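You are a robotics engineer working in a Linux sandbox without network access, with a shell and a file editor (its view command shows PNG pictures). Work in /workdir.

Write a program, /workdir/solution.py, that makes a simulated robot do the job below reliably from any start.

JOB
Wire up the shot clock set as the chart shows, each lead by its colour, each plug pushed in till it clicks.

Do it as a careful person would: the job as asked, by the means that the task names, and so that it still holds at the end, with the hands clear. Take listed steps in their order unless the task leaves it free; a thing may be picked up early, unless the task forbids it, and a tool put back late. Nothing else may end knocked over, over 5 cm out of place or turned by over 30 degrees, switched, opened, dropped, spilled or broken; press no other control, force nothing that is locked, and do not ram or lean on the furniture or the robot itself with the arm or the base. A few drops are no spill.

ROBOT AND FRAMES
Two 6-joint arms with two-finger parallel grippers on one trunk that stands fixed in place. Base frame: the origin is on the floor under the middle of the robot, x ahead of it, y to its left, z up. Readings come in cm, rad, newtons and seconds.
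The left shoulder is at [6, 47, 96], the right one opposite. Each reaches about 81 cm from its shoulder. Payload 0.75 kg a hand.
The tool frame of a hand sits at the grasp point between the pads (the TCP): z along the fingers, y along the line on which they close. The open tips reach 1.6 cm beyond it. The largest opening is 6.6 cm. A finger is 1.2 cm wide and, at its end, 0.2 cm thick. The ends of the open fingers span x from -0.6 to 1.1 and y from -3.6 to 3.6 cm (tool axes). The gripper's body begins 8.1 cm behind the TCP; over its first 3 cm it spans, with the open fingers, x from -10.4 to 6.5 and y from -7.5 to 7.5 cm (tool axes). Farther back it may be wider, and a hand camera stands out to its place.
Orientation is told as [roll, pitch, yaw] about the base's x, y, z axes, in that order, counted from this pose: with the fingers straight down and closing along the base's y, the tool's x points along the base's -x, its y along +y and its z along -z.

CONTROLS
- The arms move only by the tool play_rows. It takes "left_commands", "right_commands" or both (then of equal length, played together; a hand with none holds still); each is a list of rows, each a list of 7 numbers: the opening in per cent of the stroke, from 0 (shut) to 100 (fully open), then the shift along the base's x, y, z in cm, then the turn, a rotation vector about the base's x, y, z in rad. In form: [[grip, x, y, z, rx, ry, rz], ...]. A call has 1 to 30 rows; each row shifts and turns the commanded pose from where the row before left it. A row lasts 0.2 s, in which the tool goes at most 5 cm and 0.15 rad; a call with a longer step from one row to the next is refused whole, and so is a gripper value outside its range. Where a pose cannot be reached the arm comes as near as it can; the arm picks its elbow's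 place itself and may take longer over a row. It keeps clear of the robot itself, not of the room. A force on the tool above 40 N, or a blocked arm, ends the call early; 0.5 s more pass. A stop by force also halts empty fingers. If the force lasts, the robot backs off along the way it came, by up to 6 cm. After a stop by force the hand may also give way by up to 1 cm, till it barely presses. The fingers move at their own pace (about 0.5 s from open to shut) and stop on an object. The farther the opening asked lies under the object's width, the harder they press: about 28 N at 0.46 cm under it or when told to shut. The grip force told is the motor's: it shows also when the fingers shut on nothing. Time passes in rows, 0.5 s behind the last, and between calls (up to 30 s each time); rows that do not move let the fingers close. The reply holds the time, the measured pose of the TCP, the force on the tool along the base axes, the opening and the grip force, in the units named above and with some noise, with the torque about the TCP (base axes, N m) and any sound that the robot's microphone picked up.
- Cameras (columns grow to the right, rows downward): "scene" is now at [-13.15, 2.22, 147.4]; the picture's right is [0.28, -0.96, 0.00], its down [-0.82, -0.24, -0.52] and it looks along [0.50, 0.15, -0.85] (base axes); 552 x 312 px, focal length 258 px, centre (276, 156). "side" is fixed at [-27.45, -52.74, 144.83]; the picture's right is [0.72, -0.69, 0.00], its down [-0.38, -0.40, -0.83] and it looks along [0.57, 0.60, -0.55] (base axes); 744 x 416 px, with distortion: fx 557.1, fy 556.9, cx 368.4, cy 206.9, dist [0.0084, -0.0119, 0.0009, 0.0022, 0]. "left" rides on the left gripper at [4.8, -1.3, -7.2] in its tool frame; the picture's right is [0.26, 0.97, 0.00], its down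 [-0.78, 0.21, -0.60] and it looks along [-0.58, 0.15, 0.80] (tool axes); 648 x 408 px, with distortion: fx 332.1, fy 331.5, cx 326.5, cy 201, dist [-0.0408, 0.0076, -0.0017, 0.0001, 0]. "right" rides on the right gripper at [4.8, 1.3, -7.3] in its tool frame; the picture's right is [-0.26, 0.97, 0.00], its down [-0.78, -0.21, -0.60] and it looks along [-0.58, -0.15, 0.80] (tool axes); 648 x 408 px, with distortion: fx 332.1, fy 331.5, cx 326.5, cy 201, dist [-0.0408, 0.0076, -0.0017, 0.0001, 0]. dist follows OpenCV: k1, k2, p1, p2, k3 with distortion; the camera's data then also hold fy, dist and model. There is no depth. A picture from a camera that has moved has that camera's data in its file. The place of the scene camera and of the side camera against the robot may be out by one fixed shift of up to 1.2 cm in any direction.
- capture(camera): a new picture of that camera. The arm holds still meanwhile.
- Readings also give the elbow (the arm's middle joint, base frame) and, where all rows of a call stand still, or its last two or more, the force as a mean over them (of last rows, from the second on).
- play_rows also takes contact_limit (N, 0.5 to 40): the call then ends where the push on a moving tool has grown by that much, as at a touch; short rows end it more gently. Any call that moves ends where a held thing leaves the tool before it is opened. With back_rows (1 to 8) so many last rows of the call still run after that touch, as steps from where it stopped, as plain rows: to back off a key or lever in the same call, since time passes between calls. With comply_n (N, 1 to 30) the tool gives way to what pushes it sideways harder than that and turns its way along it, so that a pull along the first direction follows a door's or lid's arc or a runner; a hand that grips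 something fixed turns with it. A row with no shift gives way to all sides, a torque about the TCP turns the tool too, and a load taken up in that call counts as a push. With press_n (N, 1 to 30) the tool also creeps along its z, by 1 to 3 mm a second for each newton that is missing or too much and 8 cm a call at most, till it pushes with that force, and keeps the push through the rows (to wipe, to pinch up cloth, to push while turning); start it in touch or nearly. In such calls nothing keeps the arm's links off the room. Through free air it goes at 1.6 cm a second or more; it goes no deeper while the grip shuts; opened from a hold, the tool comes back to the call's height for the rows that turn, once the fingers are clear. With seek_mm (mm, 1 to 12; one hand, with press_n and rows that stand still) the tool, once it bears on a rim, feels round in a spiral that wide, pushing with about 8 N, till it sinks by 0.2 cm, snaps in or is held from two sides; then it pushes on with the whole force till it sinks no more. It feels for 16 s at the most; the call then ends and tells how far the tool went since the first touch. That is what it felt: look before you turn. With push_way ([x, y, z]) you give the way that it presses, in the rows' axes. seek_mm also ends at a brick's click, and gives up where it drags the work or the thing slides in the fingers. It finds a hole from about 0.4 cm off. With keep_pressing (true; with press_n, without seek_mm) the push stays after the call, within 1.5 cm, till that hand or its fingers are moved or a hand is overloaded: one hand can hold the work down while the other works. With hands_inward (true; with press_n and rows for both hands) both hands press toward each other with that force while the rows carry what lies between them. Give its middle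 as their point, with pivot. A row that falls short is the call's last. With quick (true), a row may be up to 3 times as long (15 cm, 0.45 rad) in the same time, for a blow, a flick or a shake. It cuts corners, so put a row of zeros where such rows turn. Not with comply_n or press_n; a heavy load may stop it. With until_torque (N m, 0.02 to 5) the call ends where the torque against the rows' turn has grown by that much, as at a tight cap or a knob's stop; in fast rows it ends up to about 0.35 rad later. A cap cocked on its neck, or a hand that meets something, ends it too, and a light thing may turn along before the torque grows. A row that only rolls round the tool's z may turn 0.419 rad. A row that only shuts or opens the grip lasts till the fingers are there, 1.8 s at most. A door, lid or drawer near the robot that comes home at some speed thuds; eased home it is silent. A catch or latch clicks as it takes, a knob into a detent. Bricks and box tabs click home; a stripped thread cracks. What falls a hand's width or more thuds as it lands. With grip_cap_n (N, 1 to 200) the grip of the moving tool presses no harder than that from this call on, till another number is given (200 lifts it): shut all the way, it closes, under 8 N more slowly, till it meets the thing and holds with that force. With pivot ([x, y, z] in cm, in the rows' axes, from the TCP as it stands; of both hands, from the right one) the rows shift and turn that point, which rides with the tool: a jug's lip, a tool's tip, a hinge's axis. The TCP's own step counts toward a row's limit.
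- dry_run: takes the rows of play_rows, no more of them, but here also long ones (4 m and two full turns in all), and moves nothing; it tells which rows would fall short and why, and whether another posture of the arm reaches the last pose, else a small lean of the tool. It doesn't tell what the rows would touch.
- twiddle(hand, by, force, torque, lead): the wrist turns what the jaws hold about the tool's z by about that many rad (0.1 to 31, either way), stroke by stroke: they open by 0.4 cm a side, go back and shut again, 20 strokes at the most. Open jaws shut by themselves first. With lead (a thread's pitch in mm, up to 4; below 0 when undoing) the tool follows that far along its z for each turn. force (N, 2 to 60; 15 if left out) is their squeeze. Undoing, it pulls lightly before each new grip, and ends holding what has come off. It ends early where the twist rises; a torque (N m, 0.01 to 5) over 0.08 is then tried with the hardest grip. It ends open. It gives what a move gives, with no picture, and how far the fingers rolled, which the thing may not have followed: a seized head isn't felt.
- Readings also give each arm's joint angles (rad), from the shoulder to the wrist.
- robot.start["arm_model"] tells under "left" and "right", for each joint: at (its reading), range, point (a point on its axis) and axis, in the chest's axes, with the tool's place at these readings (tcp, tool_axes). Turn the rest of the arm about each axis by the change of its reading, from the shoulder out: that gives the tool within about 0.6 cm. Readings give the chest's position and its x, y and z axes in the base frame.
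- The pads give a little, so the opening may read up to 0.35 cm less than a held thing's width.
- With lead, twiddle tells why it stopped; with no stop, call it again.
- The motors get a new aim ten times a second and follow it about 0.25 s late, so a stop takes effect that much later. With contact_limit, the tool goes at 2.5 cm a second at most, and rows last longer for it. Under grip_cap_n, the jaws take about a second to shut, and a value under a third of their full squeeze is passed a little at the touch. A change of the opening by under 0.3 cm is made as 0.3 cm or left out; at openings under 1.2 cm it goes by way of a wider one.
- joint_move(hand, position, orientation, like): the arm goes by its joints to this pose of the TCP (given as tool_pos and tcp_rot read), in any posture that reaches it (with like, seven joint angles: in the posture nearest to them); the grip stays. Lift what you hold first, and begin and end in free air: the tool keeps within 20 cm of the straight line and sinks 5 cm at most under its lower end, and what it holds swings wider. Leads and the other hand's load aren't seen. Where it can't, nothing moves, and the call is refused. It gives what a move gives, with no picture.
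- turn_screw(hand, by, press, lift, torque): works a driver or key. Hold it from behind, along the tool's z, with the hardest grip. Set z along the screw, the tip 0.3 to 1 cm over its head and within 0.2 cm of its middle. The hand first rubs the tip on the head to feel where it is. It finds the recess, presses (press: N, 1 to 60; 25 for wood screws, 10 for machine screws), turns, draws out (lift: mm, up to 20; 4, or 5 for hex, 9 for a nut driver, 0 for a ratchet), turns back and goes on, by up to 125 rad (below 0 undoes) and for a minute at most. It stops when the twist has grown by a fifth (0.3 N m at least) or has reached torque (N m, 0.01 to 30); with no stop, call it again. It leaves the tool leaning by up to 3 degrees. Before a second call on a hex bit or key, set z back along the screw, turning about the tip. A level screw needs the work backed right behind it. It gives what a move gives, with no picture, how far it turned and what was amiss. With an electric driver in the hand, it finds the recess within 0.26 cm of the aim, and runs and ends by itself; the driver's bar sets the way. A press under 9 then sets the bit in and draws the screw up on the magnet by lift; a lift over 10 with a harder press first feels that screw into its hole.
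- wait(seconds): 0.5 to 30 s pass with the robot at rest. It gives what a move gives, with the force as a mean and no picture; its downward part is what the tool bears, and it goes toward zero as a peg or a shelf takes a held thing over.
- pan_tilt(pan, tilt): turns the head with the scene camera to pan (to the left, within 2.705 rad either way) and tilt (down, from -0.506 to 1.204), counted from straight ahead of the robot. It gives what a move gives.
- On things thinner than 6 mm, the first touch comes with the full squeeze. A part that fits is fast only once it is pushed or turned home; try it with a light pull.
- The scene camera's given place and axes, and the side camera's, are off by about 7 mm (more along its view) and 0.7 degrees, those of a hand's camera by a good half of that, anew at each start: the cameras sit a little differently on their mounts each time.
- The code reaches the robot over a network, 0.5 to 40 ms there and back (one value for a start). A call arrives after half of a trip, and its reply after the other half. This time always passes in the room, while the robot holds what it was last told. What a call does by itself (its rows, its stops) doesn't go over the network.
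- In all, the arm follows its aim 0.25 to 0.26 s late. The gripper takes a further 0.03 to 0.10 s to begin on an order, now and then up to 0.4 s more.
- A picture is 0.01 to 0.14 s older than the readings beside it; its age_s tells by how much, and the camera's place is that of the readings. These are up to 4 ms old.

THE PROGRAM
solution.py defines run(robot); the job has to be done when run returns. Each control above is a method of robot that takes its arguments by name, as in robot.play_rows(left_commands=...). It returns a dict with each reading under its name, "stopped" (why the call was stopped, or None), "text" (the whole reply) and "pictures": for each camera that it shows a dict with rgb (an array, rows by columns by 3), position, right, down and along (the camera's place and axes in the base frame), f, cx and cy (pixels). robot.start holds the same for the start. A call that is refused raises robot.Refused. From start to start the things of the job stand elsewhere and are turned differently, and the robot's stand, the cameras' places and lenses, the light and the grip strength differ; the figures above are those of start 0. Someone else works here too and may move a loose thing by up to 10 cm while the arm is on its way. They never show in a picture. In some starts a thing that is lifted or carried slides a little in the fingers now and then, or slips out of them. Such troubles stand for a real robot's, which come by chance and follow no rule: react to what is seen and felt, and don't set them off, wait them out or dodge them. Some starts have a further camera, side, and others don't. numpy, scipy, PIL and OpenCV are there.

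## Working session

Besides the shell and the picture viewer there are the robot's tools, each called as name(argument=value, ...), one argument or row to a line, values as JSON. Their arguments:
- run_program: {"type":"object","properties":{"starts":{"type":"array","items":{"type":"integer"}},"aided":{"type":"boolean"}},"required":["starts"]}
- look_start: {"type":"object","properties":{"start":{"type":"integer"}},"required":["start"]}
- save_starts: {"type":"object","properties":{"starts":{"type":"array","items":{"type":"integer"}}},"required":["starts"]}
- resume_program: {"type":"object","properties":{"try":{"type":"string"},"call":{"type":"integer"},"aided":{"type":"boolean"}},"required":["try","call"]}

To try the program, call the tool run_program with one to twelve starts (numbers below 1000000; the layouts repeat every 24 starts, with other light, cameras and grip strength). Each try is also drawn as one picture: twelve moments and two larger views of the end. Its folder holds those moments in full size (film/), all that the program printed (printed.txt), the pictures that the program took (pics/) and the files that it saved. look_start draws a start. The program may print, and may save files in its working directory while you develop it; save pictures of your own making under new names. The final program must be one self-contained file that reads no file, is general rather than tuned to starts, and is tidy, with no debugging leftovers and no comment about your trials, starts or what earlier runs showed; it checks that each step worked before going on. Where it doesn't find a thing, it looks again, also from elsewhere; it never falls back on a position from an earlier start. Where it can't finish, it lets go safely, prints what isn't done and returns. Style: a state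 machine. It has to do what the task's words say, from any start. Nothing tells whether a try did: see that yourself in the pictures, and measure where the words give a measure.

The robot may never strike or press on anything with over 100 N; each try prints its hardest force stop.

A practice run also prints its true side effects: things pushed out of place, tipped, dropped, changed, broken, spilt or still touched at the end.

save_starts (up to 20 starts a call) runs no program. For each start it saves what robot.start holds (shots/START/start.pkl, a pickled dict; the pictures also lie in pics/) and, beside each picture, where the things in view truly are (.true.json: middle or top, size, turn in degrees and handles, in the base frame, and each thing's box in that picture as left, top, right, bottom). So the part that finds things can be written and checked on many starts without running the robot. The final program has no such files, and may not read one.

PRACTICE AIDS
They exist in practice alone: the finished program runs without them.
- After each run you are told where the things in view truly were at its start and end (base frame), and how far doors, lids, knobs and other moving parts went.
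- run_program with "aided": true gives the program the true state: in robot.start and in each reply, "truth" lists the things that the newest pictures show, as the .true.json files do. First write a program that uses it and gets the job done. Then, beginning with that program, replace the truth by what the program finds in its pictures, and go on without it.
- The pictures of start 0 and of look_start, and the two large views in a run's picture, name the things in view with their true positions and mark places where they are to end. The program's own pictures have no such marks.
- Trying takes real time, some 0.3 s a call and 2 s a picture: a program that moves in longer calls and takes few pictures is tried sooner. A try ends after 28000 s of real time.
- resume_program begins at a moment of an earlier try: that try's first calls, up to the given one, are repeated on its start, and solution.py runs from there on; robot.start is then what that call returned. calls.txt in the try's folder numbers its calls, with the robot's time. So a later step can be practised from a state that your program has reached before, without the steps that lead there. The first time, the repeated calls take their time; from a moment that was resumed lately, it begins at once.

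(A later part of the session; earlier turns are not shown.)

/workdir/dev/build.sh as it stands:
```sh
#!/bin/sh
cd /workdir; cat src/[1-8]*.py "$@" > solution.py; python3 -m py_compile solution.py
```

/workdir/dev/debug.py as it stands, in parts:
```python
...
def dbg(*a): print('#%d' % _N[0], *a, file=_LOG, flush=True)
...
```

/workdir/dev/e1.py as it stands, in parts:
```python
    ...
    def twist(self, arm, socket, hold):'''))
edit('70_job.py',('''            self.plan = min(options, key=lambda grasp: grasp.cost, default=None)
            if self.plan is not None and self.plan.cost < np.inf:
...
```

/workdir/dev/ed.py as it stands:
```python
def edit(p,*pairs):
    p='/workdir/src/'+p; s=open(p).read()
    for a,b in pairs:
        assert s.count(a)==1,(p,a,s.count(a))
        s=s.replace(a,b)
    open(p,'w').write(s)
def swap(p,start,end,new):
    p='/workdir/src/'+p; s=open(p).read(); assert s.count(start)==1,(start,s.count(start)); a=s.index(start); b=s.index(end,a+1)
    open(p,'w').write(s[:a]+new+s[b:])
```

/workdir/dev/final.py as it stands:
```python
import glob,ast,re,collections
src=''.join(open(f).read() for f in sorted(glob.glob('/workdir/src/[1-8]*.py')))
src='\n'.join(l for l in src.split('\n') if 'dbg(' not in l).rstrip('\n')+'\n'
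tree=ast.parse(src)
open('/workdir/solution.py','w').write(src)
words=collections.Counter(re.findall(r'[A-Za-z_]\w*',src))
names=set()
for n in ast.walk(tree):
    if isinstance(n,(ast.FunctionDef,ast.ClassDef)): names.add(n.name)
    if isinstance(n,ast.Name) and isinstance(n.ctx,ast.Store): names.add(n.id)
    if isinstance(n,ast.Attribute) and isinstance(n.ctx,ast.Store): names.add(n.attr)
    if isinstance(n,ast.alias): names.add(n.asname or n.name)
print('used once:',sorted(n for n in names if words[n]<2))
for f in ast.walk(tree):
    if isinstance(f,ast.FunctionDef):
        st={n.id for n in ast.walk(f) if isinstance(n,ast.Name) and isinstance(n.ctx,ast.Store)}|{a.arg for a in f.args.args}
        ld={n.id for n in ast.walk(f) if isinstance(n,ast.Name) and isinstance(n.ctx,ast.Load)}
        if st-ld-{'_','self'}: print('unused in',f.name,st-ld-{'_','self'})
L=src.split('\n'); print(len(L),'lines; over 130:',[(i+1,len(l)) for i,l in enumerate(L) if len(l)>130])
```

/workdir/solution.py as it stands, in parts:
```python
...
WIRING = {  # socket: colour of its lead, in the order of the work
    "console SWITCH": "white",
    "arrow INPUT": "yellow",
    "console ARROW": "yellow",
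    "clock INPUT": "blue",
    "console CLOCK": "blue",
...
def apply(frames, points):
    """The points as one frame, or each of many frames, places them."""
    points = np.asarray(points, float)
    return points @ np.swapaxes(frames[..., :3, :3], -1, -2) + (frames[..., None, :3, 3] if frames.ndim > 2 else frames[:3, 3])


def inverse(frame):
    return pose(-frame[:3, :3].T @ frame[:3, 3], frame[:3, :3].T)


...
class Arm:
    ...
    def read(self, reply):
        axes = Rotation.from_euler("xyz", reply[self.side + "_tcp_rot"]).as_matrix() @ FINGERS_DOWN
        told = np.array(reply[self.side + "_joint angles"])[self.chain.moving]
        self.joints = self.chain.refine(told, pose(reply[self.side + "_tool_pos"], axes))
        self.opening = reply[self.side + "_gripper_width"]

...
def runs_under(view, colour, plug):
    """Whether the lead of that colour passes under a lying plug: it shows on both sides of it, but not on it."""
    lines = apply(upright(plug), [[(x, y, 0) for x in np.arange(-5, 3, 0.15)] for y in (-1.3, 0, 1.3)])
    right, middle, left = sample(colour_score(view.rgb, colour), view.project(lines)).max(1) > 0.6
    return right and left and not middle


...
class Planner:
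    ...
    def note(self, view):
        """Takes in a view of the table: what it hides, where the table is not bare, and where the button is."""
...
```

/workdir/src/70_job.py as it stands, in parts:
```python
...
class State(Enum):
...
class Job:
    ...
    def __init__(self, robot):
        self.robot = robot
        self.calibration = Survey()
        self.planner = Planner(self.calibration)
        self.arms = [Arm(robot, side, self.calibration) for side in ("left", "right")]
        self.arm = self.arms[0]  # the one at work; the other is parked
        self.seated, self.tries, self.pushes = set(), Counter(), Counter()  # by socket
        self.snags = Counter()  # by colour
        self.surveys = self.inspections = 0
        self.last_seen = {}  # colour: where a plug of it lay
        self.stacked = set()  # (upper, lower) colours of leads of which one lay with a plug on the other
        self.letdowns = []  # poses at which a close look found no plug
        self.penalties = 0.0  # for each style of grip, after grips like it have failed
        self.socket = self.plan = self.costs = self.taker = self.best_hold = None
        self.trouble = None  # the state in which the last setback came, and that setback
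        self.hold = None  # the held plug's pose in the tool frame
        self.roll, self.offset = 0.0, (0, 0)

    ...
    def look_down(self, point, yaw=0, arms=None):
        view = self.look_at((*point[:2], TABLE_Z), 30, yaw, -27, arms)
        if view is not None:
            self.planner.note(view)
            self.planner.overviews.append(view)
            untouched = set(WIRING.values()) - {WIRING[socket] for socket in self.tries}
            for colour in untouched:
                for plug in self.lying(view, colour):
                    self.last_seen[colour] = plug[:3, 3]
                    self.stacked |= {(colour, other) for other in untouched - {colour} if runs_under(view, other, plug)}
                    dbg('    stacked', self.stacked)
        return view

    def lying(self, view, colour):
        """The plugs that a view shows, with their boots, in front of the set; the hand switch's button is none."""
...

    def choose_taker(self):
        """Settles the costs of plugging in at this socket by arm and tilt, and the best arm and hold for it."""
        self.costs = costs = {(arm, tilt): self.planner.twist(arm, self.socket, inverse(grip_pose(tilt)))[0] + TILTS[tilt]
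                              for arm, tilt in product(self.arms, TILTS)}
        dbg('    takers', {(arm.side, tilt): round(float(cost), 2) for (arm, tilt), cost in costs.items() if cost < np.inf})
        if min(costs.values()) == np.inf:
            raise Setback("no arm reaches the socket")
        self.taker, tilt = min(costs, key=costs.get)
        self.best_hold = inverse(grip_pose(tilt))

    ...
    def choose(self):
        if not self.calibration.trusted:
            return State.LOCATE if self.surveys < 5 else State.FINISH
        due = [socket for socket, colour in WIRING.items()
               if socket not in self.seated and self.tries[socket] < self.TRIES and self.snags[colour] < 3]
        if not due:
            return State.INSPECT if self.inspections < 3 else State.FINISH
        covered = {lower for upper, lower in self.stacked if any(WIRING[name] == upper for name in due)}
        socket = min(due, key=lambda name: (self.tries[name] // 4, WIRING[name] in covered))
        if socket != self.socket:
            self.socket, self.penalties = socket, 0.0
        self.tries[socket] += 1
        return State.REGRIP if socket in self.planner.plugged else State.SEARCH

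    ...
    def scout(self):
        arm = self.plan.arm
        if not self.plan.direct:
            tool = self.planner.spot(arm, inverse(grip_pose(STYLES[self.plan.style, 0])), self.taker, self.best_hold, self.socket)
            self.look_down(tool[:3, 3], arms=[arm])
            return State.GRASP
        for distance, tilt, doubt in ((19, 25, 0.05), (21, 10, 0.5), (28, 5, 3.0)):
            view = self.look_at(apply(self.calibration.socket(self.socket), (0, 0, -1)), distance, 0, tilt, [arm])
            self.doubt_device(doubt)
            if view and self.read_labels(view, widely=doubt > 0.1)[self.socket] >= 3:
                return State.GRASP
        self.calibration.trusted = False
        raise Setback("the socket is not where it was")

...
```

```bash
cd /workdir && cat /tmp/a.txt | tail -7; mkdir -p old/src_v8 && cp src/* old/src_v8/ && python3 - <<'E'
import sys; sys.path.insert(0,'dev')
from ed import *
edit('70_job.py',
("        self.stacked = set()  # (upper, lower) colours of leads of which one lay with a plug on the other\n",
 "        self.precedence = set()  # pairs of colours: a plug of the first lay on the second's lead or under its socket\n"),
("""                    self.stacked |= {(colour, other) for other in untouched - {colour} if runs_under(view, other, plug)}
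                    dbg('    stacked', self.stacked)
""","""                    self.precedence |= {(colour, other) for other in untouched - {colour} if runs_under(view, other, plug)}
                    dbg('    stacked', self.precedence)
"""),
("""        covered = {lower for upper, lower in self.stacked if any(WIRING[name] == upper for name in due)}
        socket = min(due, key=lambda name: (self.tries[name] // 4, WIRING[name] in covered))
""","""        waiting = {second for first, second in self.precedence if any(WIRING[name] == first for name in due)}
        socket = min(due, key=lambda name: (self.tries[name] // 4, WIRING[name] in waiting))
"""),
("""[self.socket] >= 3:
                return State.GRASP
""","""[self.socket] >= 3:
                return State.CHOOSE if self.gives_way(view) else State.GRASP
"""),
("""    def choose_taker(self):
""",'''    def gives_way(self, view):
        """Whether another lead has to go first, because a plug in this socket would roof over a plug of it."""
        self.planner.note(view)
        to_socket = inverse(self.calibration.socket(self.socket))
        for colour in {colour for socket, colour in WIRING.items() if socket not in self.planner.plugged} - {self.colour}:
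            for plug in self.lying(view, colour):
                x, y, _ = apply(to_socket @ plug, (-1.5, 0, 0))
                if x > -6 and -3 < y < 6 and (colour, self.colour) not in self.precedence:
                    self.precedence = self.precedence - {(self.colour, colour)} | {(colour, self.colour)}
                    self.last_seen[colour] = plug[:3, 3]
                    return True
        return False

    def choose_taker(self):
'''))
E
echo "RESUME=('036_start157',255)" > dev/exp13.py; sh dev/build.sh dev/debug.py dev/exp13.py; python3 -c "import ast;ast.parse(open('solution.py').read())"; sed -n 255,257p runs/036_start157/calls.txt | cut -c1-200
```

```text
runs/034_start145 1 []
runs/034_start147 3 []
runs/034_start148 4 []
runs/034_start149 5 []
runs/034_start152 8 []
runs/034_start158 14 ['#219 console ARROW: yellow [-5.63  2.73 -3.7 ]']
runs/034_start159 15 ['#232 clock INPUT: red [-4.74  6.06 -3.84]', '#366 clock HORN: red [-4.81 -2.91 -3.76]']
255 471.7 s capture
256 476.0 s play_rows
257 476.0 s capture
```

```bash
cd /workdir && python3 - <<'E'
import sys; sys.path.insert(0,'dev')
from ed import *
edit('70_job.py',("self.precedence = self.precedence - {(self.colour, colour)} | {(colour, self.colour)}","self.precedence.add((colour, self.colour))"))
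E
sh dev/build.sh dev/debug.py dev/exp13.py
```

```text
(no output)
```

resume_program(
  try="036_start157",
  call=255,
)

```text
start 157: the program ran to its end; ended at 973 s after 276 calls; force stops 0; side effects: none; picture: runs/037_start157/film.png
truly, at the start (base frame, cm): blue lead middle [28.0, 17.9, 73.3]; blue plug middle [24.4, 34.3, 73.7], turned 163.0 degrees; blue plug middle [28.4, 35.0, 73.7], turned 151.0 degrees; red lead middle [32.9, 14.9, 73.5]; red plug middle [32.9, 31.7, 73.7], turned -4.0 degrees; red plug middle [36.9, 31.5, 73.7], turned -4.0 degrees; yellow lead middle [39.1, 16.9, 73.4]; yellow plug middle [40.9, 33.7, 73.7], turned 169.0 degrees; yellow plug middle [44.8, 32.9, 73.7], turned 166.0 degrees; white lead middle [38.9, -22.5, 74.3]; white plug middle [40.7, -7.3, 74.8], turned 7.0 degrees; hand switch middle [33.7, -8.1, 75.3], turned -83.0 degrees; hand switch board middle [38.6, -19.6, 73.5], turned -83.0 degrees; game console middle [56.7, -4.8, 77.3], turned -89.0 degrees; shot clock set board middle [56.6, 1.7, 73.5], turned -89.0 degrees; game horn middle [55.5, 34.7, 79.8], turned -89.0 degrees
truly, at the end (base frame, cm): blue lead middle [39.5, 2.8, 75.2]; blue plug middle [53.4, -7.3, 77.6], turned 75.0 degrees; blue plug middle [52.1, 14.1, 77.6], turned 89.0 degrees; red lead middle [42.2, 19.8, 75.7]; red plug middle [51.8, 23.1, 77.6], turned -87.0 degrees; red plug middle [52.1, 34.5, 77.6], turned 92.0 degrees; yellow lead middle [43.8, -7.9, 75.5]; yellow plug middle [53.9, 4.7, 77.6], turned 89.0 degrees; yellow plug middle [53.2, -28.3, 77.6], turned -89.0 degrees; white lead middle [40.3, -22.2, 74.8]; white plug middle [53.1, -13.3, 77.6], turned -92.0 degrees; game horn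 middle [57.1, 34.7, 79.8], turned -88.0 degrees; possession arrow middle [58.2, -28.2, 79.8], turned -89.0 degrees; hand switch board middle [38.6, -19.7, 73.5], turned -83.0 degrees
All plugs are home.
```

```bash
cd /workdir && grep -E " (SCOUT|SETBACK|HEARD|STAGE|INSPECT)" runs/037_start157/log.txt | cut -c1-120 | tail -32; python3 dev/final.py; cp solution.py old/final_v3.py; grep -n "dbg\|_eul\|_truth" solution.py
```

```text
#27 SCOUT console SWITCH right
#87 SCOUT arrow INPUT left
#101 STAGE arrow INPUT left
#116 SCOUT arrow INPUT left
#169 SCOUT console ARROW right
#253 SCOUT clock INPUT left
#257 SCOUT clock HORN left
#302 HEARD snap
#319 SCOUT horn INPUT left
#373 HEARD snap
#382 SCOUT clock INPUT left
#422 HEARD snap
#431 SCOUT console CLOCK left
#445 STAGE console CLOCK left
#456 SCOUT console CLOCK left
#507 HEARD snap
#514 INSPECT console CLOCK right
used once: ['carry', 'choose', 'inspect', 'locate', 'recover', 'regrip', 'release', 'scout', 'seat', 'stage']
1725 lines; over 130: []
111:    return Rotation.from_euler("xyz", [roll, pitch, yaw], degrees=True).as_matrix()
811:        axes = Rotation.from_euler("xyz", reply[self.side + "_tcp_rot"]).as_matrix() @ FINGERS_DOWN
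```

View /workdir/runs/037_start157/film.png

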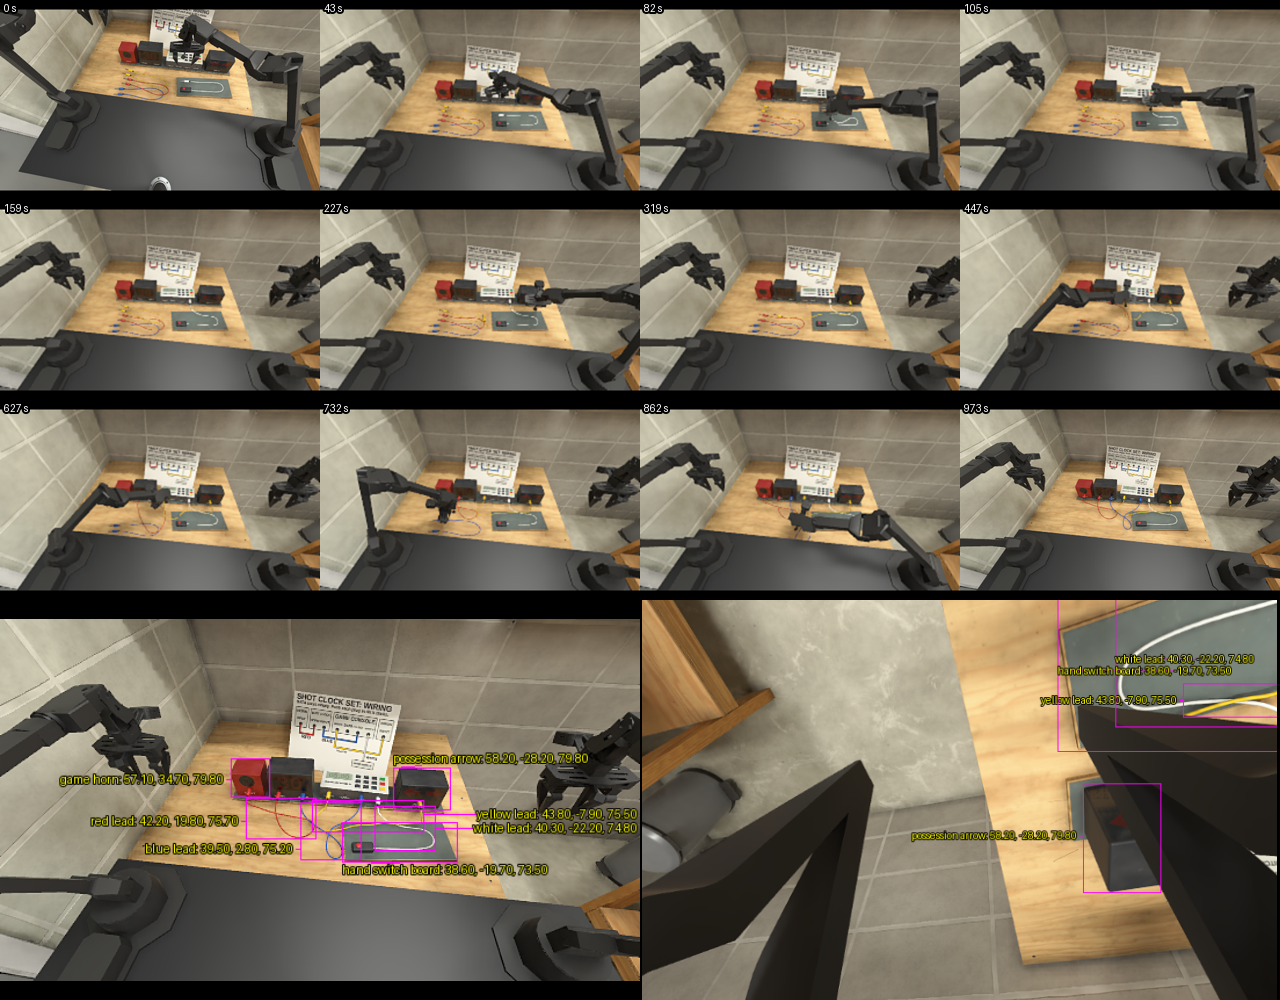

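run_program(
  starts=[218,219,220,221,222,223,224,225,226,227,228,229],
)

```text
start 218: the program ran to its end; ended at 1067 s after 561 calls; force stops 1, the hardest at 40 N; side effects: none; picture: runs/038_start218/film.png
truly, at the start (base frame, cm): blue lead middle [24.8, 17.0, 73.4]; blue plug middle [25.1, 33.8, 73.7], turned 8.0 degrees; blue plug middle [29.1, 33.6, 73.7], turned 13.0 degrees; red lead middle [33.5, 16.9, 73.4]; red plug middle [32.8, 33.6, 73.7], turned 11.0 degrees; red plug middle [36.8, 33.7, 73.7], turned 9.0 degrees; yellow lead middle [53.6, 22.4, 73.3]; yellow plug middle [43.2, 35.9, 73.7], turned 33.0 degrees; yellow plug middle [46.4, 37.8, 73.7], turned -146.0 degrees; white lead middle [36.2, -31.0, 74.3]; white plug middle [41.8, -16.7, 74.8], turned -8.0 degrees; hand switch middle [34.9, -15.8, 75.3], turned -98.0 degrees; game console middle [57.9, -4.9, 77.5], turned -91.0 degrees; game horn middle [58.5, 34.4, 80.3], turned -93.0 degrees; shot clock set board middle [58.0, 1.6, 73.8], turned -91.0 degrees; shot clock middle [58.1, 18.2, 81.2], turned -93.0 degrees
truly, at the end (base frame, cm): blue lead middle [41.6, 3.9, 75.1]; blue plug middle [53.7, -8.2, 77.9], turned -93.0 degrees; blue plug middle [55.5, 14.1, 78.0], turned 85.0 degrees; red lead middle [40.4, 30.4, 75.5]; red plug middle [57.4, 34.0, 78.2], turned 87.0 degrees; red plug middle [56.4, 23.0, 78.1], turned 85.0 degrees; yellow lead middle [53.0, 21.1, 73.5]; yellow plug middle [44.8, 31.1, 73.7], turned -39.0 degrees; yellow plug middle [47.6, 38.4, 73.7], turned -94.0 degrees; white lead middle [40.4, -25.8, 75.1]; white plug middle [53.6, -14.3, 77.9], turned -92.0 degrees; hand switch board middle [36.7, -28.1, 73.5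], turned -98.0 degrees; possession arrow middle [57.3, -28.8, 79.9], turned -93.0 degrees; game horn middle [62.7, 33.7, 80.3], turned -94.0 degrees; hand switch middle [34.8, -15.7, 75.3], turned -100.0 degrees
grasp, arrow INPUT: the left arm did not finish its move: stopped in row 11 (left hand): the force on the tool passed its limit at 40 N (the readings are from after the stop); the commanded pose is now the measured one
stage, arrow INPUT: the left arm fell short
stage, arrow INPUT: the left arm did not finish its move: stopped in row 16 (left hand): the arm was blocked; the commanded pose is now the measured one
scout, console CLOCK: the left arm fell short
search, console CLOCK: the left arm fell short
scout, console CLOCK: the left arm fell short
release, horn INPUT: the socket is not seen
regrip, horn INPUT: the socket is not seen
regrip, horn INPUT: the socket is not seen
regrip, horn INPUT: the socket is not seen
regrip, horn INPUT: the socket is not seen
regrip, horn INPUT: the socket is not seen
regrip, horn INPUT: the socket is not seen
regrip, horn INPUT: the socket is not seen
regrip, horn INPUT: the socket is not seen
regrip, horn INPUT: the socket is not seen
regrip, horn INPUT: the socket is not seen
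regrip, horn INPUT: the socket is not seen
Not done: arrow INPUT (yellow), console ARROW (yellow), horn INPUT (red)

start 219: the program ran to its end; ended at 856 s after 480 calls; force stops 0; side effects: none; picture: runs/038_start219/film.png
truly, at the start (base frame, cm): blue lead middle [44.8, 30.7, 73.3]; blue plug middle [39.7, 46.8, 73.8], turned 13.0 degrees; blue plug middle [43.8, 47.7, 73.7], turned 2.0 degrees; red lead middle [34.4, 22.5, 73.4]; red plug middle [30.3, 38.8, 73.7], turned 21.0 degrees; red plug middle [34.2, 39.6, 73.7], turned 24.0 degrees; yellow lead middle [44.3, 20.1, 73.4]; yellow plug middle [41.1, 36.7, 73.7], turned 35.0 degrees; yellow plug middle [45.4, 37.1, 73.7], turned 6.0 degrees; white lead middle [38.3, -26.7, 74.3]; white plug middle [42.3, -11.9, 74.8], turned -2.0 degrees; game horn middle [54.5, 39.3, 79.8], turned -88.0 degrees; shot clock middle [55.2, 23.4, 80.8], turned -88.0 degrees; possession arrow middle [57.1, -23.6, 79.8], turned -88.0 degrees; hand switch board middle [38.4, -23.8, 73.5], turned -92.0 degrees
truly, at the end (base frame, cm): blue lead middle [45.5, 5.1, 74.8]; blue plug middle [51.2, 18.7, 77.6], turned -87.0 degrees; blue plug middle [52.1, -3.3, 77.6], turned -87.0 degrees; red lead middle [34.1, 32.3, 75.3]; red plug middle [50.4, 39.2, 77.6], turned 91.0 degrees; red plug middle [50.9, 27.7, 77.6], turned 91.0 degrees; yellow lead middle [47.0, -9.7, 75.5]; yellow plug middle [52.8, -23.8, 77.6], turned -88.0 degrees; yellow plug middle [51.6, 8.7, 77.6], turned 41.0 degrees; white lead middle [43.0, -21.6, 75.4]; white plug middle [52.3, -9.3, 77.6], turned -87.0 degrees; game horn middle [55.5, 39.4, 79.8], turned -88.0 degrees; hand switch board middle [38.4, -23.8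, 73.5], turned -92.0 degrees; shot clock middle [56.1, 23.4, 80.8], turned -88.0 degrees; possession arrow middle [57.8, -23.6, 79.8], turned -88.0 degrees
All plugs are home.

start 220: the program ran to its end; ended at 858 s after 488 calls; force stops 0; side effects: none; picture: runs/038_start220/film.png
truly, at the start (base frame, cm): blue plug middle [24.1, 32.8, 73.7], turned -30.0 degrees; blue plug middle [28.0, 31.4, 73.7], turned -24.0 degrees; red lead middle [29.7, 23.5, 73.4]; red plug middle [31.6, 40.2, 73.8], turned -9.0 degrees; red plug middle [35.6, 39.5, 73.7], turned -10.0 degrees; yellow lead middle [39.2, 22.8, 73.4]; yellow plug middle [42.8, 39.2, 73.7], turned -3.0 degrees; yellow plug middle [46.7, 38.2, 73.7], turned -5.0 degrees; white lead middle [39.1, -22.3, 74.3]; white plug middle [42.1, -7.3, 74.8], turned 2.0 degrees; hand switch middle [35.1, -7.5, 75.3], turned -88.0 degrees; hand switch board middle [39.0, -19.4, 73.5], turned -88.0 degrees; game console middle [56.5, -2.0, 77.3], turned -91.0 degrees; shot clock set board middle [56.7, 4.5, 73.5], turned -91.0 degrees; game horn middle [57.2, 37.5, 79.8], turned -91.0 degrees; shot clock middle [56.8, 21.5, 80.8], turned -91.0 degrees
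truly, at the end (base frame, cm): blue lead middle [39.2, 4.9, 75.5]; blue plug middle [52.1, -5.0, 77.6], turned -91.0 degrees; red lead middle [36.4, 31.7, 75.4]; red plug middle [53.2, 37.5, 77.6], turned 87.0 degrees; red plug middle [52.8, 26.1, 77.6], turned 87.0 degrees; yellow lead middle [37.1, -8.4, 75.3]; yellow plug middle [52.3, 7.0, 77.6], turned -82.0 degrees; yellow plug middle [51.4, -25.3, 77.6], turned -91.0 degrees; white lead middle [39.2, -21.1, 75.0]; white plug middle [52.0, -11.0, 77.6], turned -91.0 degrees; game horn middle [58.2, 37.4, 79.8], turned -91.0 degrees; possession arrow middle [56.4, -25.5, 79.8], turned -92.0 degrees; hand switch board middle [39.0, -20.3, 73.5], turned -88.0 degrees; shot clock middle [57.6, 21.5, 80.8], turned -92.0 degrees
All plugs are home.

start 221: the program ran to its end; ended at 952 s after 529 calls; force stops 0; side effects: none; picture: runs/038_start221/film.png
truly, at the start (base frame, cm): blue lead middle [45.5, 25.8, 73.4]; blue plug middle [42.0, 42.3, 73.7], turned -174.0 degrees; blue plug middle [46.0, 42.9, 73.7], turned 179.0 degrees; red lead middle [32.2, 17.1, 73.4]; red plug middle [34.5, 33.6, 73.7], turned 1.0 degrees; red plug middle [38.5, 33.0, 73.7], turned 5.0 degrees; yellow lead middle [45.5, 15.7, 73.4]; yellow plug middle [45.0, 32.5, 73.7], turned 121.0 degrees; yellow plug middle [48.9, 32.3, 73.7], turned 174.0 degrees; white lead middle [40.4, -25.1, 74.3]; white plug middle [45.8, -10.8, 74.8], turned -7.0 degrees; hand switch middle [38.9, -9.9, 75.3], turned -97.0 degrees; game console middle [58.9, -6.9, 77.3], turned -89.0 degrees; shot clock middle [58.3, 16.6, 80.8], turned -89.0 degrees; hand switch board middle [40.8, -22.3, 73.5], turned -97.0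 degrees; shot clock set board middle [58.8, -0.4, 73.5], turned -89.0 degrees
truly, at the end (base frame, cm): blue lead middle [41.6, -0.9, 75.6]; blue plug middle [54.5, -10.0, 77.6], turned 78.0 degrees; blue plug middle [54.2, 12.1, 77.6], turned -56.0 degrees; red lead middle [40.6, 29.7, 74.7]; red plug middle [54.1, 21.1, 77.6], turned -89.0 degrees; red plug middle [53.9, 32.6, 77.6], turned 88.0 degrees; yellow lead middle [42.2, -13.1, 75.6]; yellow plug middle [54.7, -30.4, 77.6], turned -90.0 degrees; yellow plug middle [54.3, 2.0, 77.6], turned 90.0 degrees; white lead middle [40.7, -24.2, 75.0]; white plug middle [54.7, -16.0, 77.6], turned -88.0 degrees; game horn middle [59.0, 32.7, 79.8], turned -89.0 degrees; hand switch board middle [40.9, -22.6, 73.5], turned -97.0 degrees; possession arrow middle [59.7, -30.3, 79.8], turned -89.0 degrees
All plugs are home.

start 222: the program ran to its end; ended at 876 s after 485 calls; force stops 0; side effects: none; picture: runs/038_start222/film.png
truly, at the start (base frame, cm): blue lead middle [24.9, 18.4, 73.3]; blue plug middle [19.6, 34.3, 73.7], turned 72.0 degrees; blue plug middle [23.5, 35.4, 73.7], turned 36.0 degrees; red lead middle [29.3, 20.5, 73.6]; red plug middle [28.2, 37.3, 73.8], turned 0.0 degrees; red plug middle [32.1, 37.3, 73.8], turned 0.0 degrees; yellow lead middle [35.0, 22.6, 73.4]; yellow plug middle [36.2, 39.5, 73.7], turned 171.0 degrees; yellow plug middle [40.1, 38.8, 73.7], turned 168.0 degrees; white lead middle [34.3, -24.8, 74.3]; white plug middle [38.1, -10.0, 74.8], turned -1.0 degrees; possession arrow middle [52.1, -25.7, 79.8], turned -89.0 degrees; game horn middle [50.7, 37.2, 79.8], turned -89.0 degrees; shot clock middle [51.1, 21.2, 80.8],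 turned -89.0 degrees; hand switch board middle [34.4, -21.9, 73.5], turned -91.0 degrees
truly, at the end (base frame, cm): blue lead middle [34.0, 5.2, 74.8]; blue plug middle [47.6, -5.3, 77.6], turned -89.0 degrees; blue plug middle [47.1, 16.7, 77.6], turned 89.0 degrees; red lead middle [30.4, 30.1, 75.3]; red plug middle [46.7, 37.2, 77.6], turned 89.0 degrees; red plug middle [46.9, 25.7, 77.6], turned 90.0 degrees; yellow lead middle [39.3, -9.9, 75.9]; yellow plug middle [47.4, 6.7, 77.6], turned -89.0 degrees; yellow plug middle [47.8, -25.8, 77.7], turned 91.0 degrees; white lead middle [35.3, -22.2, 74.9]; white plug middle [47.8, -11.3, 77.6], turned -88.0 degrees; game horn middle [51.7, 37.3, 79.8], turned -89.0 degrees; possession arrow middle [52.9, -25.7, 79.8], turned -89.0 degrees; hand switch board middle [34.4, -21.9, 73.5], turned -91.0 degrees; shot clock middle [52.0, 21.3, 80.8], turned -89.0 degrees
All plugs are home.

start 223: the program ran to its end; ended at 850 s after 480 calls; force stops 0; side effects: none; picture: runs/038_start223/film.png
truly, at the start (base frame, cm): blue lead middle [24.8, 20.1, 73.4]; blue plug middle [24.5, 36.8, 73.7], turned 9.0 degrees; blue plug middle [28.5, 36.8, 73.7], turned 13.0 degrees; red lead middle [33.2, 15.0, 73.4]; red plug middle [32.7, 31.7, 73.7], turned 10.0 degrees; red plug middle [36.7, 31.8, 73.7], turned 16.0 degrees; yellow lead middle [41.2, 21.0, 73.5]; yellow plug middle [40.3, 37.7, 73.7], turned 37.0 degrees; yellow plug middle [44.3, 37.8, 73.7], turned 170.0 degrees; white lead middle [36.4, -23.7, 74.3]; white plug middle [40.2, -8.9, 74.8], turned -1.0 degrees; hand switch middle [33.2, -8.8, 75.3], turned -91.0 degrees; game console middle [55.1, 0.8, 77.3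], turned -87.0 degrees; game horn middle [52.8, 40.2, 79.8], turned -87.0 degrees; hand switch board middle [36.4, -20.8, 73.5], turned -91.0 degrees; shot clock set board middle [54.8, 7.3, 73.5], turned -87.0 degrees
truly, at the end (base frame, cm): blue lead middle [36.9, 7.9, 75.0]; blue plug middle [51.0, -2.5, 77.6], turned -87.0 degrees; blue plug middle [49.9, 19.5, 77.6], turned 91.0 degrees; red lead middle [32.7, 32.8, 75.3]; red plug middle [48.8, 40.0, 77.6], turned 92.0 degrees; red plug middle [49.6, 28.5, 77.6], turned 91.0 degrees; yellow lead middle [37.3, -7.3, 75.8]; yellow plug middle [51.9, -22.9, 77.6], turned -87.0 degrees; yellow plug middle [50.4, 9.5, 77.6], turned -113.0 degrees; white lead middle [38.3, -20.0, 75.0]; white plug middle [51.3, -8.5, 77.6], turned -87.0 degrees; game horn middle [53.8, 40.3, 79.8], turned -87.0 degrees; shot clock middle [54.8, 24.2, 80.8], turned -88.0 degrees; hand switch board middle [36.4, -20.8, 73.5], turned -91.0 degrees; possession arrow middle [56.9, -22.7, 79.8], turned -87.0 degrees
All plugs are home.

start 224: the program ran to its end; ended at 928 s after 517 calls; force stops 0; side effects: none; picture: runs/038_start224/film.png
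truly, at the start (base frame, cm): blue lead middle [29.4, 11.0, 73.4]; blue plug middle [24.9, 27.2, 73.7], turned 171.0 degrees; blue plug middle [28.8, 28.0, 73.7], turned 26.0 degrees; red lead middle [31.7, 20.2, 73.7]; red plug middle [32.8, 37.0, 73.7], turned -43.0 degrees; red plug middle [36.8, 36.6, 73.7], turned 5.0 degrees; yellow lead middle [40.8, 15.5, 73.4]; yellow plug middle [40.1, 32.3, 73.7], turned 46.0 degrees; yellow plug middle [44.1, 32.3, 73.7], turned 30.0 degrees; white lead middle [36.3, -23.4, 74.3]; white plug middle [38.6, -8.3, 74.8], turned 4.0 degrees; hand switch middle [31.6, -8.9, 75.3], turned -85.0 degrees; game console middle [53.4, -3.7, 77.3], turned -89.0 degrees; hand switch board middle [36.1, -20.5, 73.5], turned -86.0 degrees; shot clock set board middle [53.4, 2.8, 73.5], turned -89.0 degrees; shot clock middle [52.7, 19.8, 80.8], turned -89.0 degrees
truly, at the end (base frame, cm): blue lead middle [34.8, 6.2, 76.5]; blue plug middle [49.3, -6.8, 77.6], turned 56.0 degrees; blue plug middle [49.0, 15.6, 77.6], turned 85.0 degrees; red lead middle [36.9, 23.1, 75.6]; red plug middle [48.8, 35.8, 77.6], turned 91.0 degrees; red plug middle [49.1, 24.6, 77.6], turned -93.0 degrees; yellow lead middle [35.0, -9.6, 75.5]; yellow plug middle [49.5, -27.2, 77.6], turned -90.0 degrees; yellow plug middle [49.0, 5.2, 77.6], turned -89.0 degrees; white lead middle [36.5, -22.4, 75.0]; white plug middle [49.5, -12.8, 77.6], turned -88.0 degrees; game horn middle [53.8, 35.9, 79.8], turned -89.0 degrees; possession arrow middle [54.5, -27.1, 79.8], turned -89.0 degrees; hand switch board middle [36.1, -20.5, 73.5], turned -86.0 degrees; shot clock middle [54.1, 20.0, 80.8], turned -91.0 degrees
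dock, horn INPUT: the tip missed the hole
All plugs are home.

start 225: the program ran to its end; ended at 895 s after 507 calls; force stops 0; side effects: none; picture: runs/038_start225/film.png
truly, at the start (base frame, cm): blue lead middle [29.1, 19.3, 73.3]; blue plug middle [25.5, 35.6, 73.7], turned 156.0 degrees; blue plug middle [29.4, 36.3, 73.7], turned 138.0 degrees; red lead middle [34.0, 15.5, 73.5]; red plug middle [33.3, 32.3, 73.7], turned -28.0 degrees; red plug middle [37.4, 32.3, 73.7], turned 18.0 degrees; yellow lead middle [42.7, 18.7, 73.4]; yellow plug middle [40.8, 35.4, 73.7], turned 14.0 degrees; yellow plug middle [44.8, 35.7, 73.7], turned 11.0 degrees; white lead middle [37.5, -26.3, 74.3]; white plug middle [39.9, -11.2, 74.8], turned 4.0 degrees; hand switch middle [32.9, -11.7, 75.3], turned -86.0 degrees; game console middle [55.1, -3.1, 77.3], turned -92.0 degrees; shot clock set board middle [55.4, 3.4, 73.5], turned -92.0 degrees; hand switch board middle [37.3, -23.4, 73.5], turned -86.0 degrees; shot clock middle [55.8, 20.4, 80.8], turned -92.0 degrees
truly, at the end (base frame, cm): blue lead middle [37.5, 5.8, 75.6]; blue plug middle [50.6, -5.9, 77.6], turned 85.0 degrees; blue plug middle [52.0, 16.1, 77.6], turned 88.0 degrees; red lead middle [35.7, 30.5, 75.4]; red plug middle [52.3, 36.6, 77.6], turned 86.0 degrees; red plug middle [52.1, 25.1, 77.6], turned 88.0 degrees; yellow lead middle [42.6, -10.6, 75.6]; yellow plug middle [51.1, 6.1, 77.6], turned 88.0 degrees; yellow plug middle [49.6, -26.4, 77.6], turned -92.0 degrees; white lead middle [39.0, -23.2, 75.0]; white plug middle [50.4, -11.9, 77.6], turned -92.0 degrees; game horn middle [57.4, 36.4, 79.8], turned -92.0 degrees; hand switch board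 middle [37.3, -23.4, 73.5], turned -86.0 degrees; possession arrow middle [54.6, -26.6, 79.8], turned -92.0 degrees; shot clock middle [57.1, 20.6, 80.8], turned -91.0 degrees
All plugs are home.

start 226: the program ran to its end; ended at 886 s after 493 calls; force stops 0; side effects: none; picture: runs/038_start226/film.png
truly, at the start (base frame, cm): blue lead middle [26.6, 11.5, 72.6]; blue plug middle [29.5, 28.0, 73.7], turned -20.0 degrees; blue plug middle [33.5, 27.0, 73.7], turned -14.0 degrees; red lead middle [38.7, 14.8, 73.4]; red plug middle [37.9, 31.5, 73.7], turned 8.0 degrees; red plug middle [41.9, 31.6, 73.7], turned 12.0 degrees; yellow lead middle [45.2, 14.4, 73.5]; yellow plug middle [45.8, 31.2, 73.7], turned -4.0 degrees; yellow plug middle [49.7, 30.9, 73.7], turned 6.0 degrees; white lead middle [41.3, -27.3, 74.3]; white plug middle [45.9, -12.8, 74.8], turned -4.0 degrees; hand switch middle [38.9, -12.3, 75.3], turned -94.0 degrees; game horn middle [61.1, 32.6, 79.8], turned -92.0 degrees; game console middle [60.0, -6.9, 77.3], turned -92.0 degrees; hand switch board middle [41.5, -24.5, 73.5], turned -94.0 degrees; shot clock set board middle [60.3, -0.4, 73.5], turned -92.0 degrees
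truly, at the end (base frame, cm): blue lead middle [42.4, 1.2, 75.1]; blue plug middle [55.4, -9.7, 77.6], turned -92.0 degrees; blue plug middle [56.0, 12.3, 77.6], turned -91.0 degrees; red lead middle [41.9, 25.5, 75.0]; red plug middle [56.3, 21.3, 77.6], turned 86.0 degrees; red plug middle [56.7, 32.8, 77.6], turned 86.0 degrees; yellow lead middle [51.0, -16.1, 77.4]; yellow plug middle [55.7, 2.3, 77.6], turned 90.0 degrees; yellow plug middle [54.7, -30.2, 77.6], turned -92.0 degrees; white lead middle [41.7, -25.2, 75.0]; white plug middle [55.2, -15.7, 77.6], turned -91.0 degrees; hand switch board middle [41.5, -24.5, 73.5], turned -94.0 degrees; possession arrow middle [59.7, -30.4, 79.8], turned -92.0 degrees; game horn middle [61.7, 32.6, 79.8], turned -92.0 degrees
grasp, horn INPUT: the fingers closed on 1.07 cm, not on the plug
All plugs are home.

start 227: the program ran to its end; ended at 914 s after 511 calls; force stops 0; side effects: none; picture: runs/038_start227/film.png
truly, at the start (base frame, cm): blue lead middle [27.6, 13.5, 73.4]; blue plug middle [25.3, 30.1, 73.7], turned 15.0 degrees; blue plug middle [29.3, 30.5, 73.7], turned 21.0 degrees; red lead middle [33.4, 14.4, 73.5]; red plug middle [33.0, 31.2, 73.7], turned -173.0 degrees; red plug middle [37.0, 31.1, 73.7], turned 176.0 degrees; yellow lead middle [40.9, 17.0, 73.5]; yellow plug middle [40.5, 33.7, 73.7], turned 67.0 degrees; yellow plug middle [44.5, 33.7, 73.7], turned 110.0 degrees; white lead middle [35.2, -27.2, 74.3]; white plug middle [38.2, -12.3, 74.8], turned 2.0 degrees; hand switch middle [31.2, -12.5, 75.3], turned -88.0 degrees; game horn middle [54.8, 36.2, 79.8], turned -92.0 degrees; game console middle [53.9, -3.2, 77.3], turned -92.0 degrees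; shot clock middle [54.4, 20.2, 80.8], turned -92.0 degrees; shot clock set board middle [54.2, 3.2, 73.5], turned -92.0 degrees
truly, at the end (base frame, cm): blue lead middle [36.1, 5.1, 76.0]; blue plug middle [49.4, -6.1, 77.6], turned 71.0 degrees; blue plug middle [50.1, 16.0, 77.6], turned 85.0 degrees; red lead middle [34.0, 30.3, 75.3]; red plug middle [50.6, 36.4, 77.6], turned 88.0 degrees; red plug middle [50.5, 25.0, 77.6], turned 86.0 degrees; yellow lead middle [36.4, -7.3, 76.4]; yellow plug middle [49.7, 5.9, 77.6], turned -89.0 degrees; yellow plug middle [48.8, -26.5, 77.6], turned -92.0 degrees; white lead middle [36.7, -23.5, 75.0]; white plug middle [49.3, -12.1, 77.6], turned -91.0 degrees; game horn middle [55.6, 36.2, 79.8], turned -92.0 degrees; hand switch board middle [35.0, -24.4, 73.5], turned -88.0 degrees; possession arrow middle [53.8, -26.7, 79.8], turned -92.0 degrees; shot clock middle [55.3, 20.3, 80.8], turned -93.0 degrees
carry, horn INPUT: the left arm cannot go on from its posture
All plugs are home.

start 228: the program ran to its end; ended at 993 s after 553 calls; force stops 0; side effects: none; picture: runs/038_start228/film.png
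truly, at the start (base frame, cm): blue lead middle [24.6, 18.6, 73.4]; blue plug middle [24.7, 35.6, 73.7], turned -8.0 degrees; red lead middle [29.5, 20.5, 73.4]; red plug middle [28.3, 37.3, 73.7], turned 177.0 degrees; red plug middle [32.3, 37.3, 73.7], turned 178.0 degrees; yellow lead middle [35.8, 20.5, 73.5]; yellow plug middle [35.1, 37.3, 73.7], turned -22.0 degrees; yellow plug middle [39.1, 37.3, 73.7], turned 12.0 degrees; white lead middle [29.1, -21.2, 74.3]; white plug middle [34.9, -7.1, 74.8], turned -9.0 degrees; hand switch middle [27.9, -6.0, 75.3], turned -99.0 degrees; game horn middle [47.6, 39.3, 79.8], turned -88.0 degrees; game console middle [49.2, -0.2, 77.3], turned -88.0 degrees; shot clock set board middle [49.0, 6.3, 73.5], turned -88.0 degrees; shot clock middle [48.1, 23.3, 80.8], turned -88.0 degrees; hand switch board middle [29.5, -18.4, 73.5], turned -99.0 degrees
truly, at the end (base frame, cm): blue lead middle [31.3, 8.2, 74.7]; blue plug middle [45.6, -3.0, 77.6], turned -91.0 degrees; blue plug middle [44.7, 18.7, 77.6], turned 89.0 degrees; red lead middle [32.2, 25.6, 75.2]; red plug middle [44.1, 39.3, 77.7], turned 91.0 degrees; red plug middle [44.5, 27.7, 77.6], turned 90.0 degrees; yellow lead middle [34.6, -8.9, 76.8]; yellow plug middle [45.9, -23.8, 77.6], turned -88.0 degrees; yellow plug middle [45.7, 9.0, 77.6], turned -93.0 degrees; white lead middle [31.5, -18.4, 75.0]; white plug middle [45.5, -9.0, 77.6], turned -90.0 degrees; game horn middle [49.2, 39.4, 79.8], turned -89.0 degrees; shot clock middle [49.6, 23.3, 80.8], turned -89.0 degrees; possession arrow middle [50.9, -23.7, 79.8], turned -88.0 degrees; hand switch board middle [29.6, -18.4, 73.5], turned -99.0 degrees
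grasp, console CLOCK: the left arm did not finish its move: out of reach
grasp, console CLOCK: the left arm did not finish its move: stopped in row 2 (left hand): the held thing left the tool; the commanded pose is now the measured one
All plugs are home.

start 229: the program ran to its end; ended at 966 s after 548 calls; force stops 0; side effects: none; picture: runs/038_start229/film.png
truly, at the start (base frame, cm): blue lead middle [28.0, 17.9, 73.3]; blue plug middle [24.4, 34.3, 73.7], turned 163.0 degrees; blue plug middle [28.4, 35.0, 73.7], turned 151.0 degrees; red lead middle [32.9, 14.9, 73.5]; red plug middle [32.9, 31.7, 73.7], turned -4.0 degrees; red plug middle [36.9, 31.5, 73.7], turned -4.0 degrees; yellow lead middle [39.1, 16.9, 73.4]; yellow plug middle [40.9, 33.7, 73.7], turned 169.0 degrees; yellow plug middle [44.8, 32.9, 73.7], turned 166.0 degrees; white lead middle [38.9, -22.5, 74.3]; white plug middle [40.7, -7.3, 74.8], turned 7.0 degrees; hand switch middle [33.7, -8.1, 75.3], turned -83.0 degrees; game console middle [56.7, -4.8, 77.3], turned -89.0 degrees; game horn middle [55.5, 34.7, 79.8], turned -89.0 degrees; hand switch board middle [38.6, -19.6, 73.5], turned -83.0 degrees; shot clock set board middle [56.6, 1.7, 73.5], turned -89.0 degrees
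truly, at the end (base frame, cm): blue lead middle [39.2, 2.9, 75.2]; blue plug middle [53.3, -7.6, 77.6], turned 79.0 degrees; blue plug middle [52.0, 14.1, 77.6], turned 86.0 degrees; red lead middle [42.4, 19.5, 75.6]; red plug middle [51.7, 23.1, 77.6], turned -87.0 degrees; red plug middle [51.5, 34.5, 77.6], turned -87.0 degrees; yellow lead middle [44.5, -8.5, 75.7]; yellow plug middle [53.7, 4.5, 77.6], turned 87.0 degrees; yellow plug middle [53.2, -28.3, 77.6], turned -88.0 degrees; white lead middle [39.4, -22.1, 74.9]; white plug middle [53.0, -13.6, 77.6], turned -92.0 degrees; game horn middle [56.5, 34.7, 79.8], turned -88.0 degrees; possession arrow middle [58.2, -28.3, 79.8], turned -89.0 degrees; hand switch board middle [38.6, -19.6, 73.5], turned -83.0 degrees
All plugs are home.
```

View /workdir/runs/038_start218/film.png

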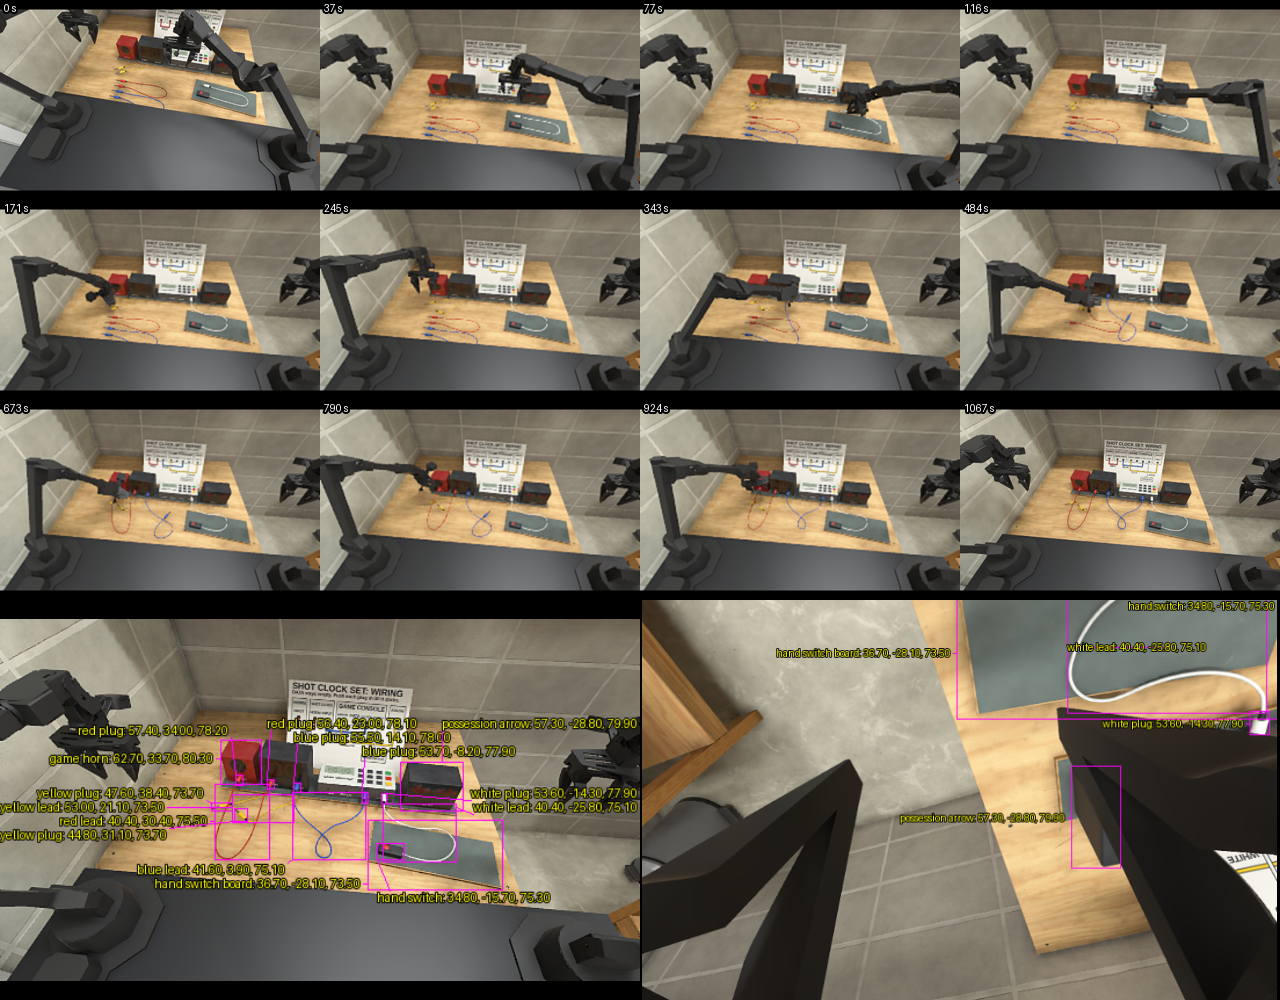

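```bash
cd /workdir && cat dev/last.py; ls runs/038_start218 runs/038_start218/pics | tail -60 | tr '\n' ' '; grep -n -i "snap\|click" runs/038_start218/calls.txt | head; tail -5 runs/038_start218/calls.txt
```

```text
import sys,glob,cv2,numpy as np
rows=[]
for d in sys.argv[1:]:
    F=sorted(glob.glob(d+'/pics/*.png'))
    F=[f for f in F if 'left' in f or 'right' in f][-7:]
    ims=[cv2.resize(cv2.imread(f)[::-1,::-1][130:390,170:490],(256,208),interpolation=cv2.INTER_AREA) for f in F]
    r=np.hstack(ims); cv2.putText(r,d.split('start')[-1],(4,20),0,.7,(0,255,0),2); rows.append(r)
cv2.imwrite('dev/a.png',np.vstack(rows))
547_left.json 547_left.png 550_left.json 550_left.png 552_left.json 552_left.png 554_left.json 554_left.png 556_left.json 556_left.png 559_left.json 559_left.png 561_left.json 561_left.png 563_left.json 563_left.png 565_left.json 565_left.png 569_left.json 569_left.png 571_left.json 571_left.png 573_left.json 573_left.png 575_left.json 575_left.png 578_left.json 578_left.png 580_left.json 580_left.png 582_left.json 582_left.png 584_left.json 584_left.png 587_left.json 587_left.png 589_left.json 589_left.png 591_left.json 591_left.png 593_left.json 593_left.png 597_left.json 597_left.png 599_left.json 599_left.png 601_left.json 601_left.png 603_left.json 603_left.png 606_left.json 606_left.png 608_left.json 608_left.png 610_left.json 610_left.png 613_right.json 613_right.png 615_right.json 615_right.png 557 1057.9 s play_rows
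558 1058.0 s capture
559 1061.2 s play_rows
560 1061.2 s capture
561 1066.9 s play_rows
```

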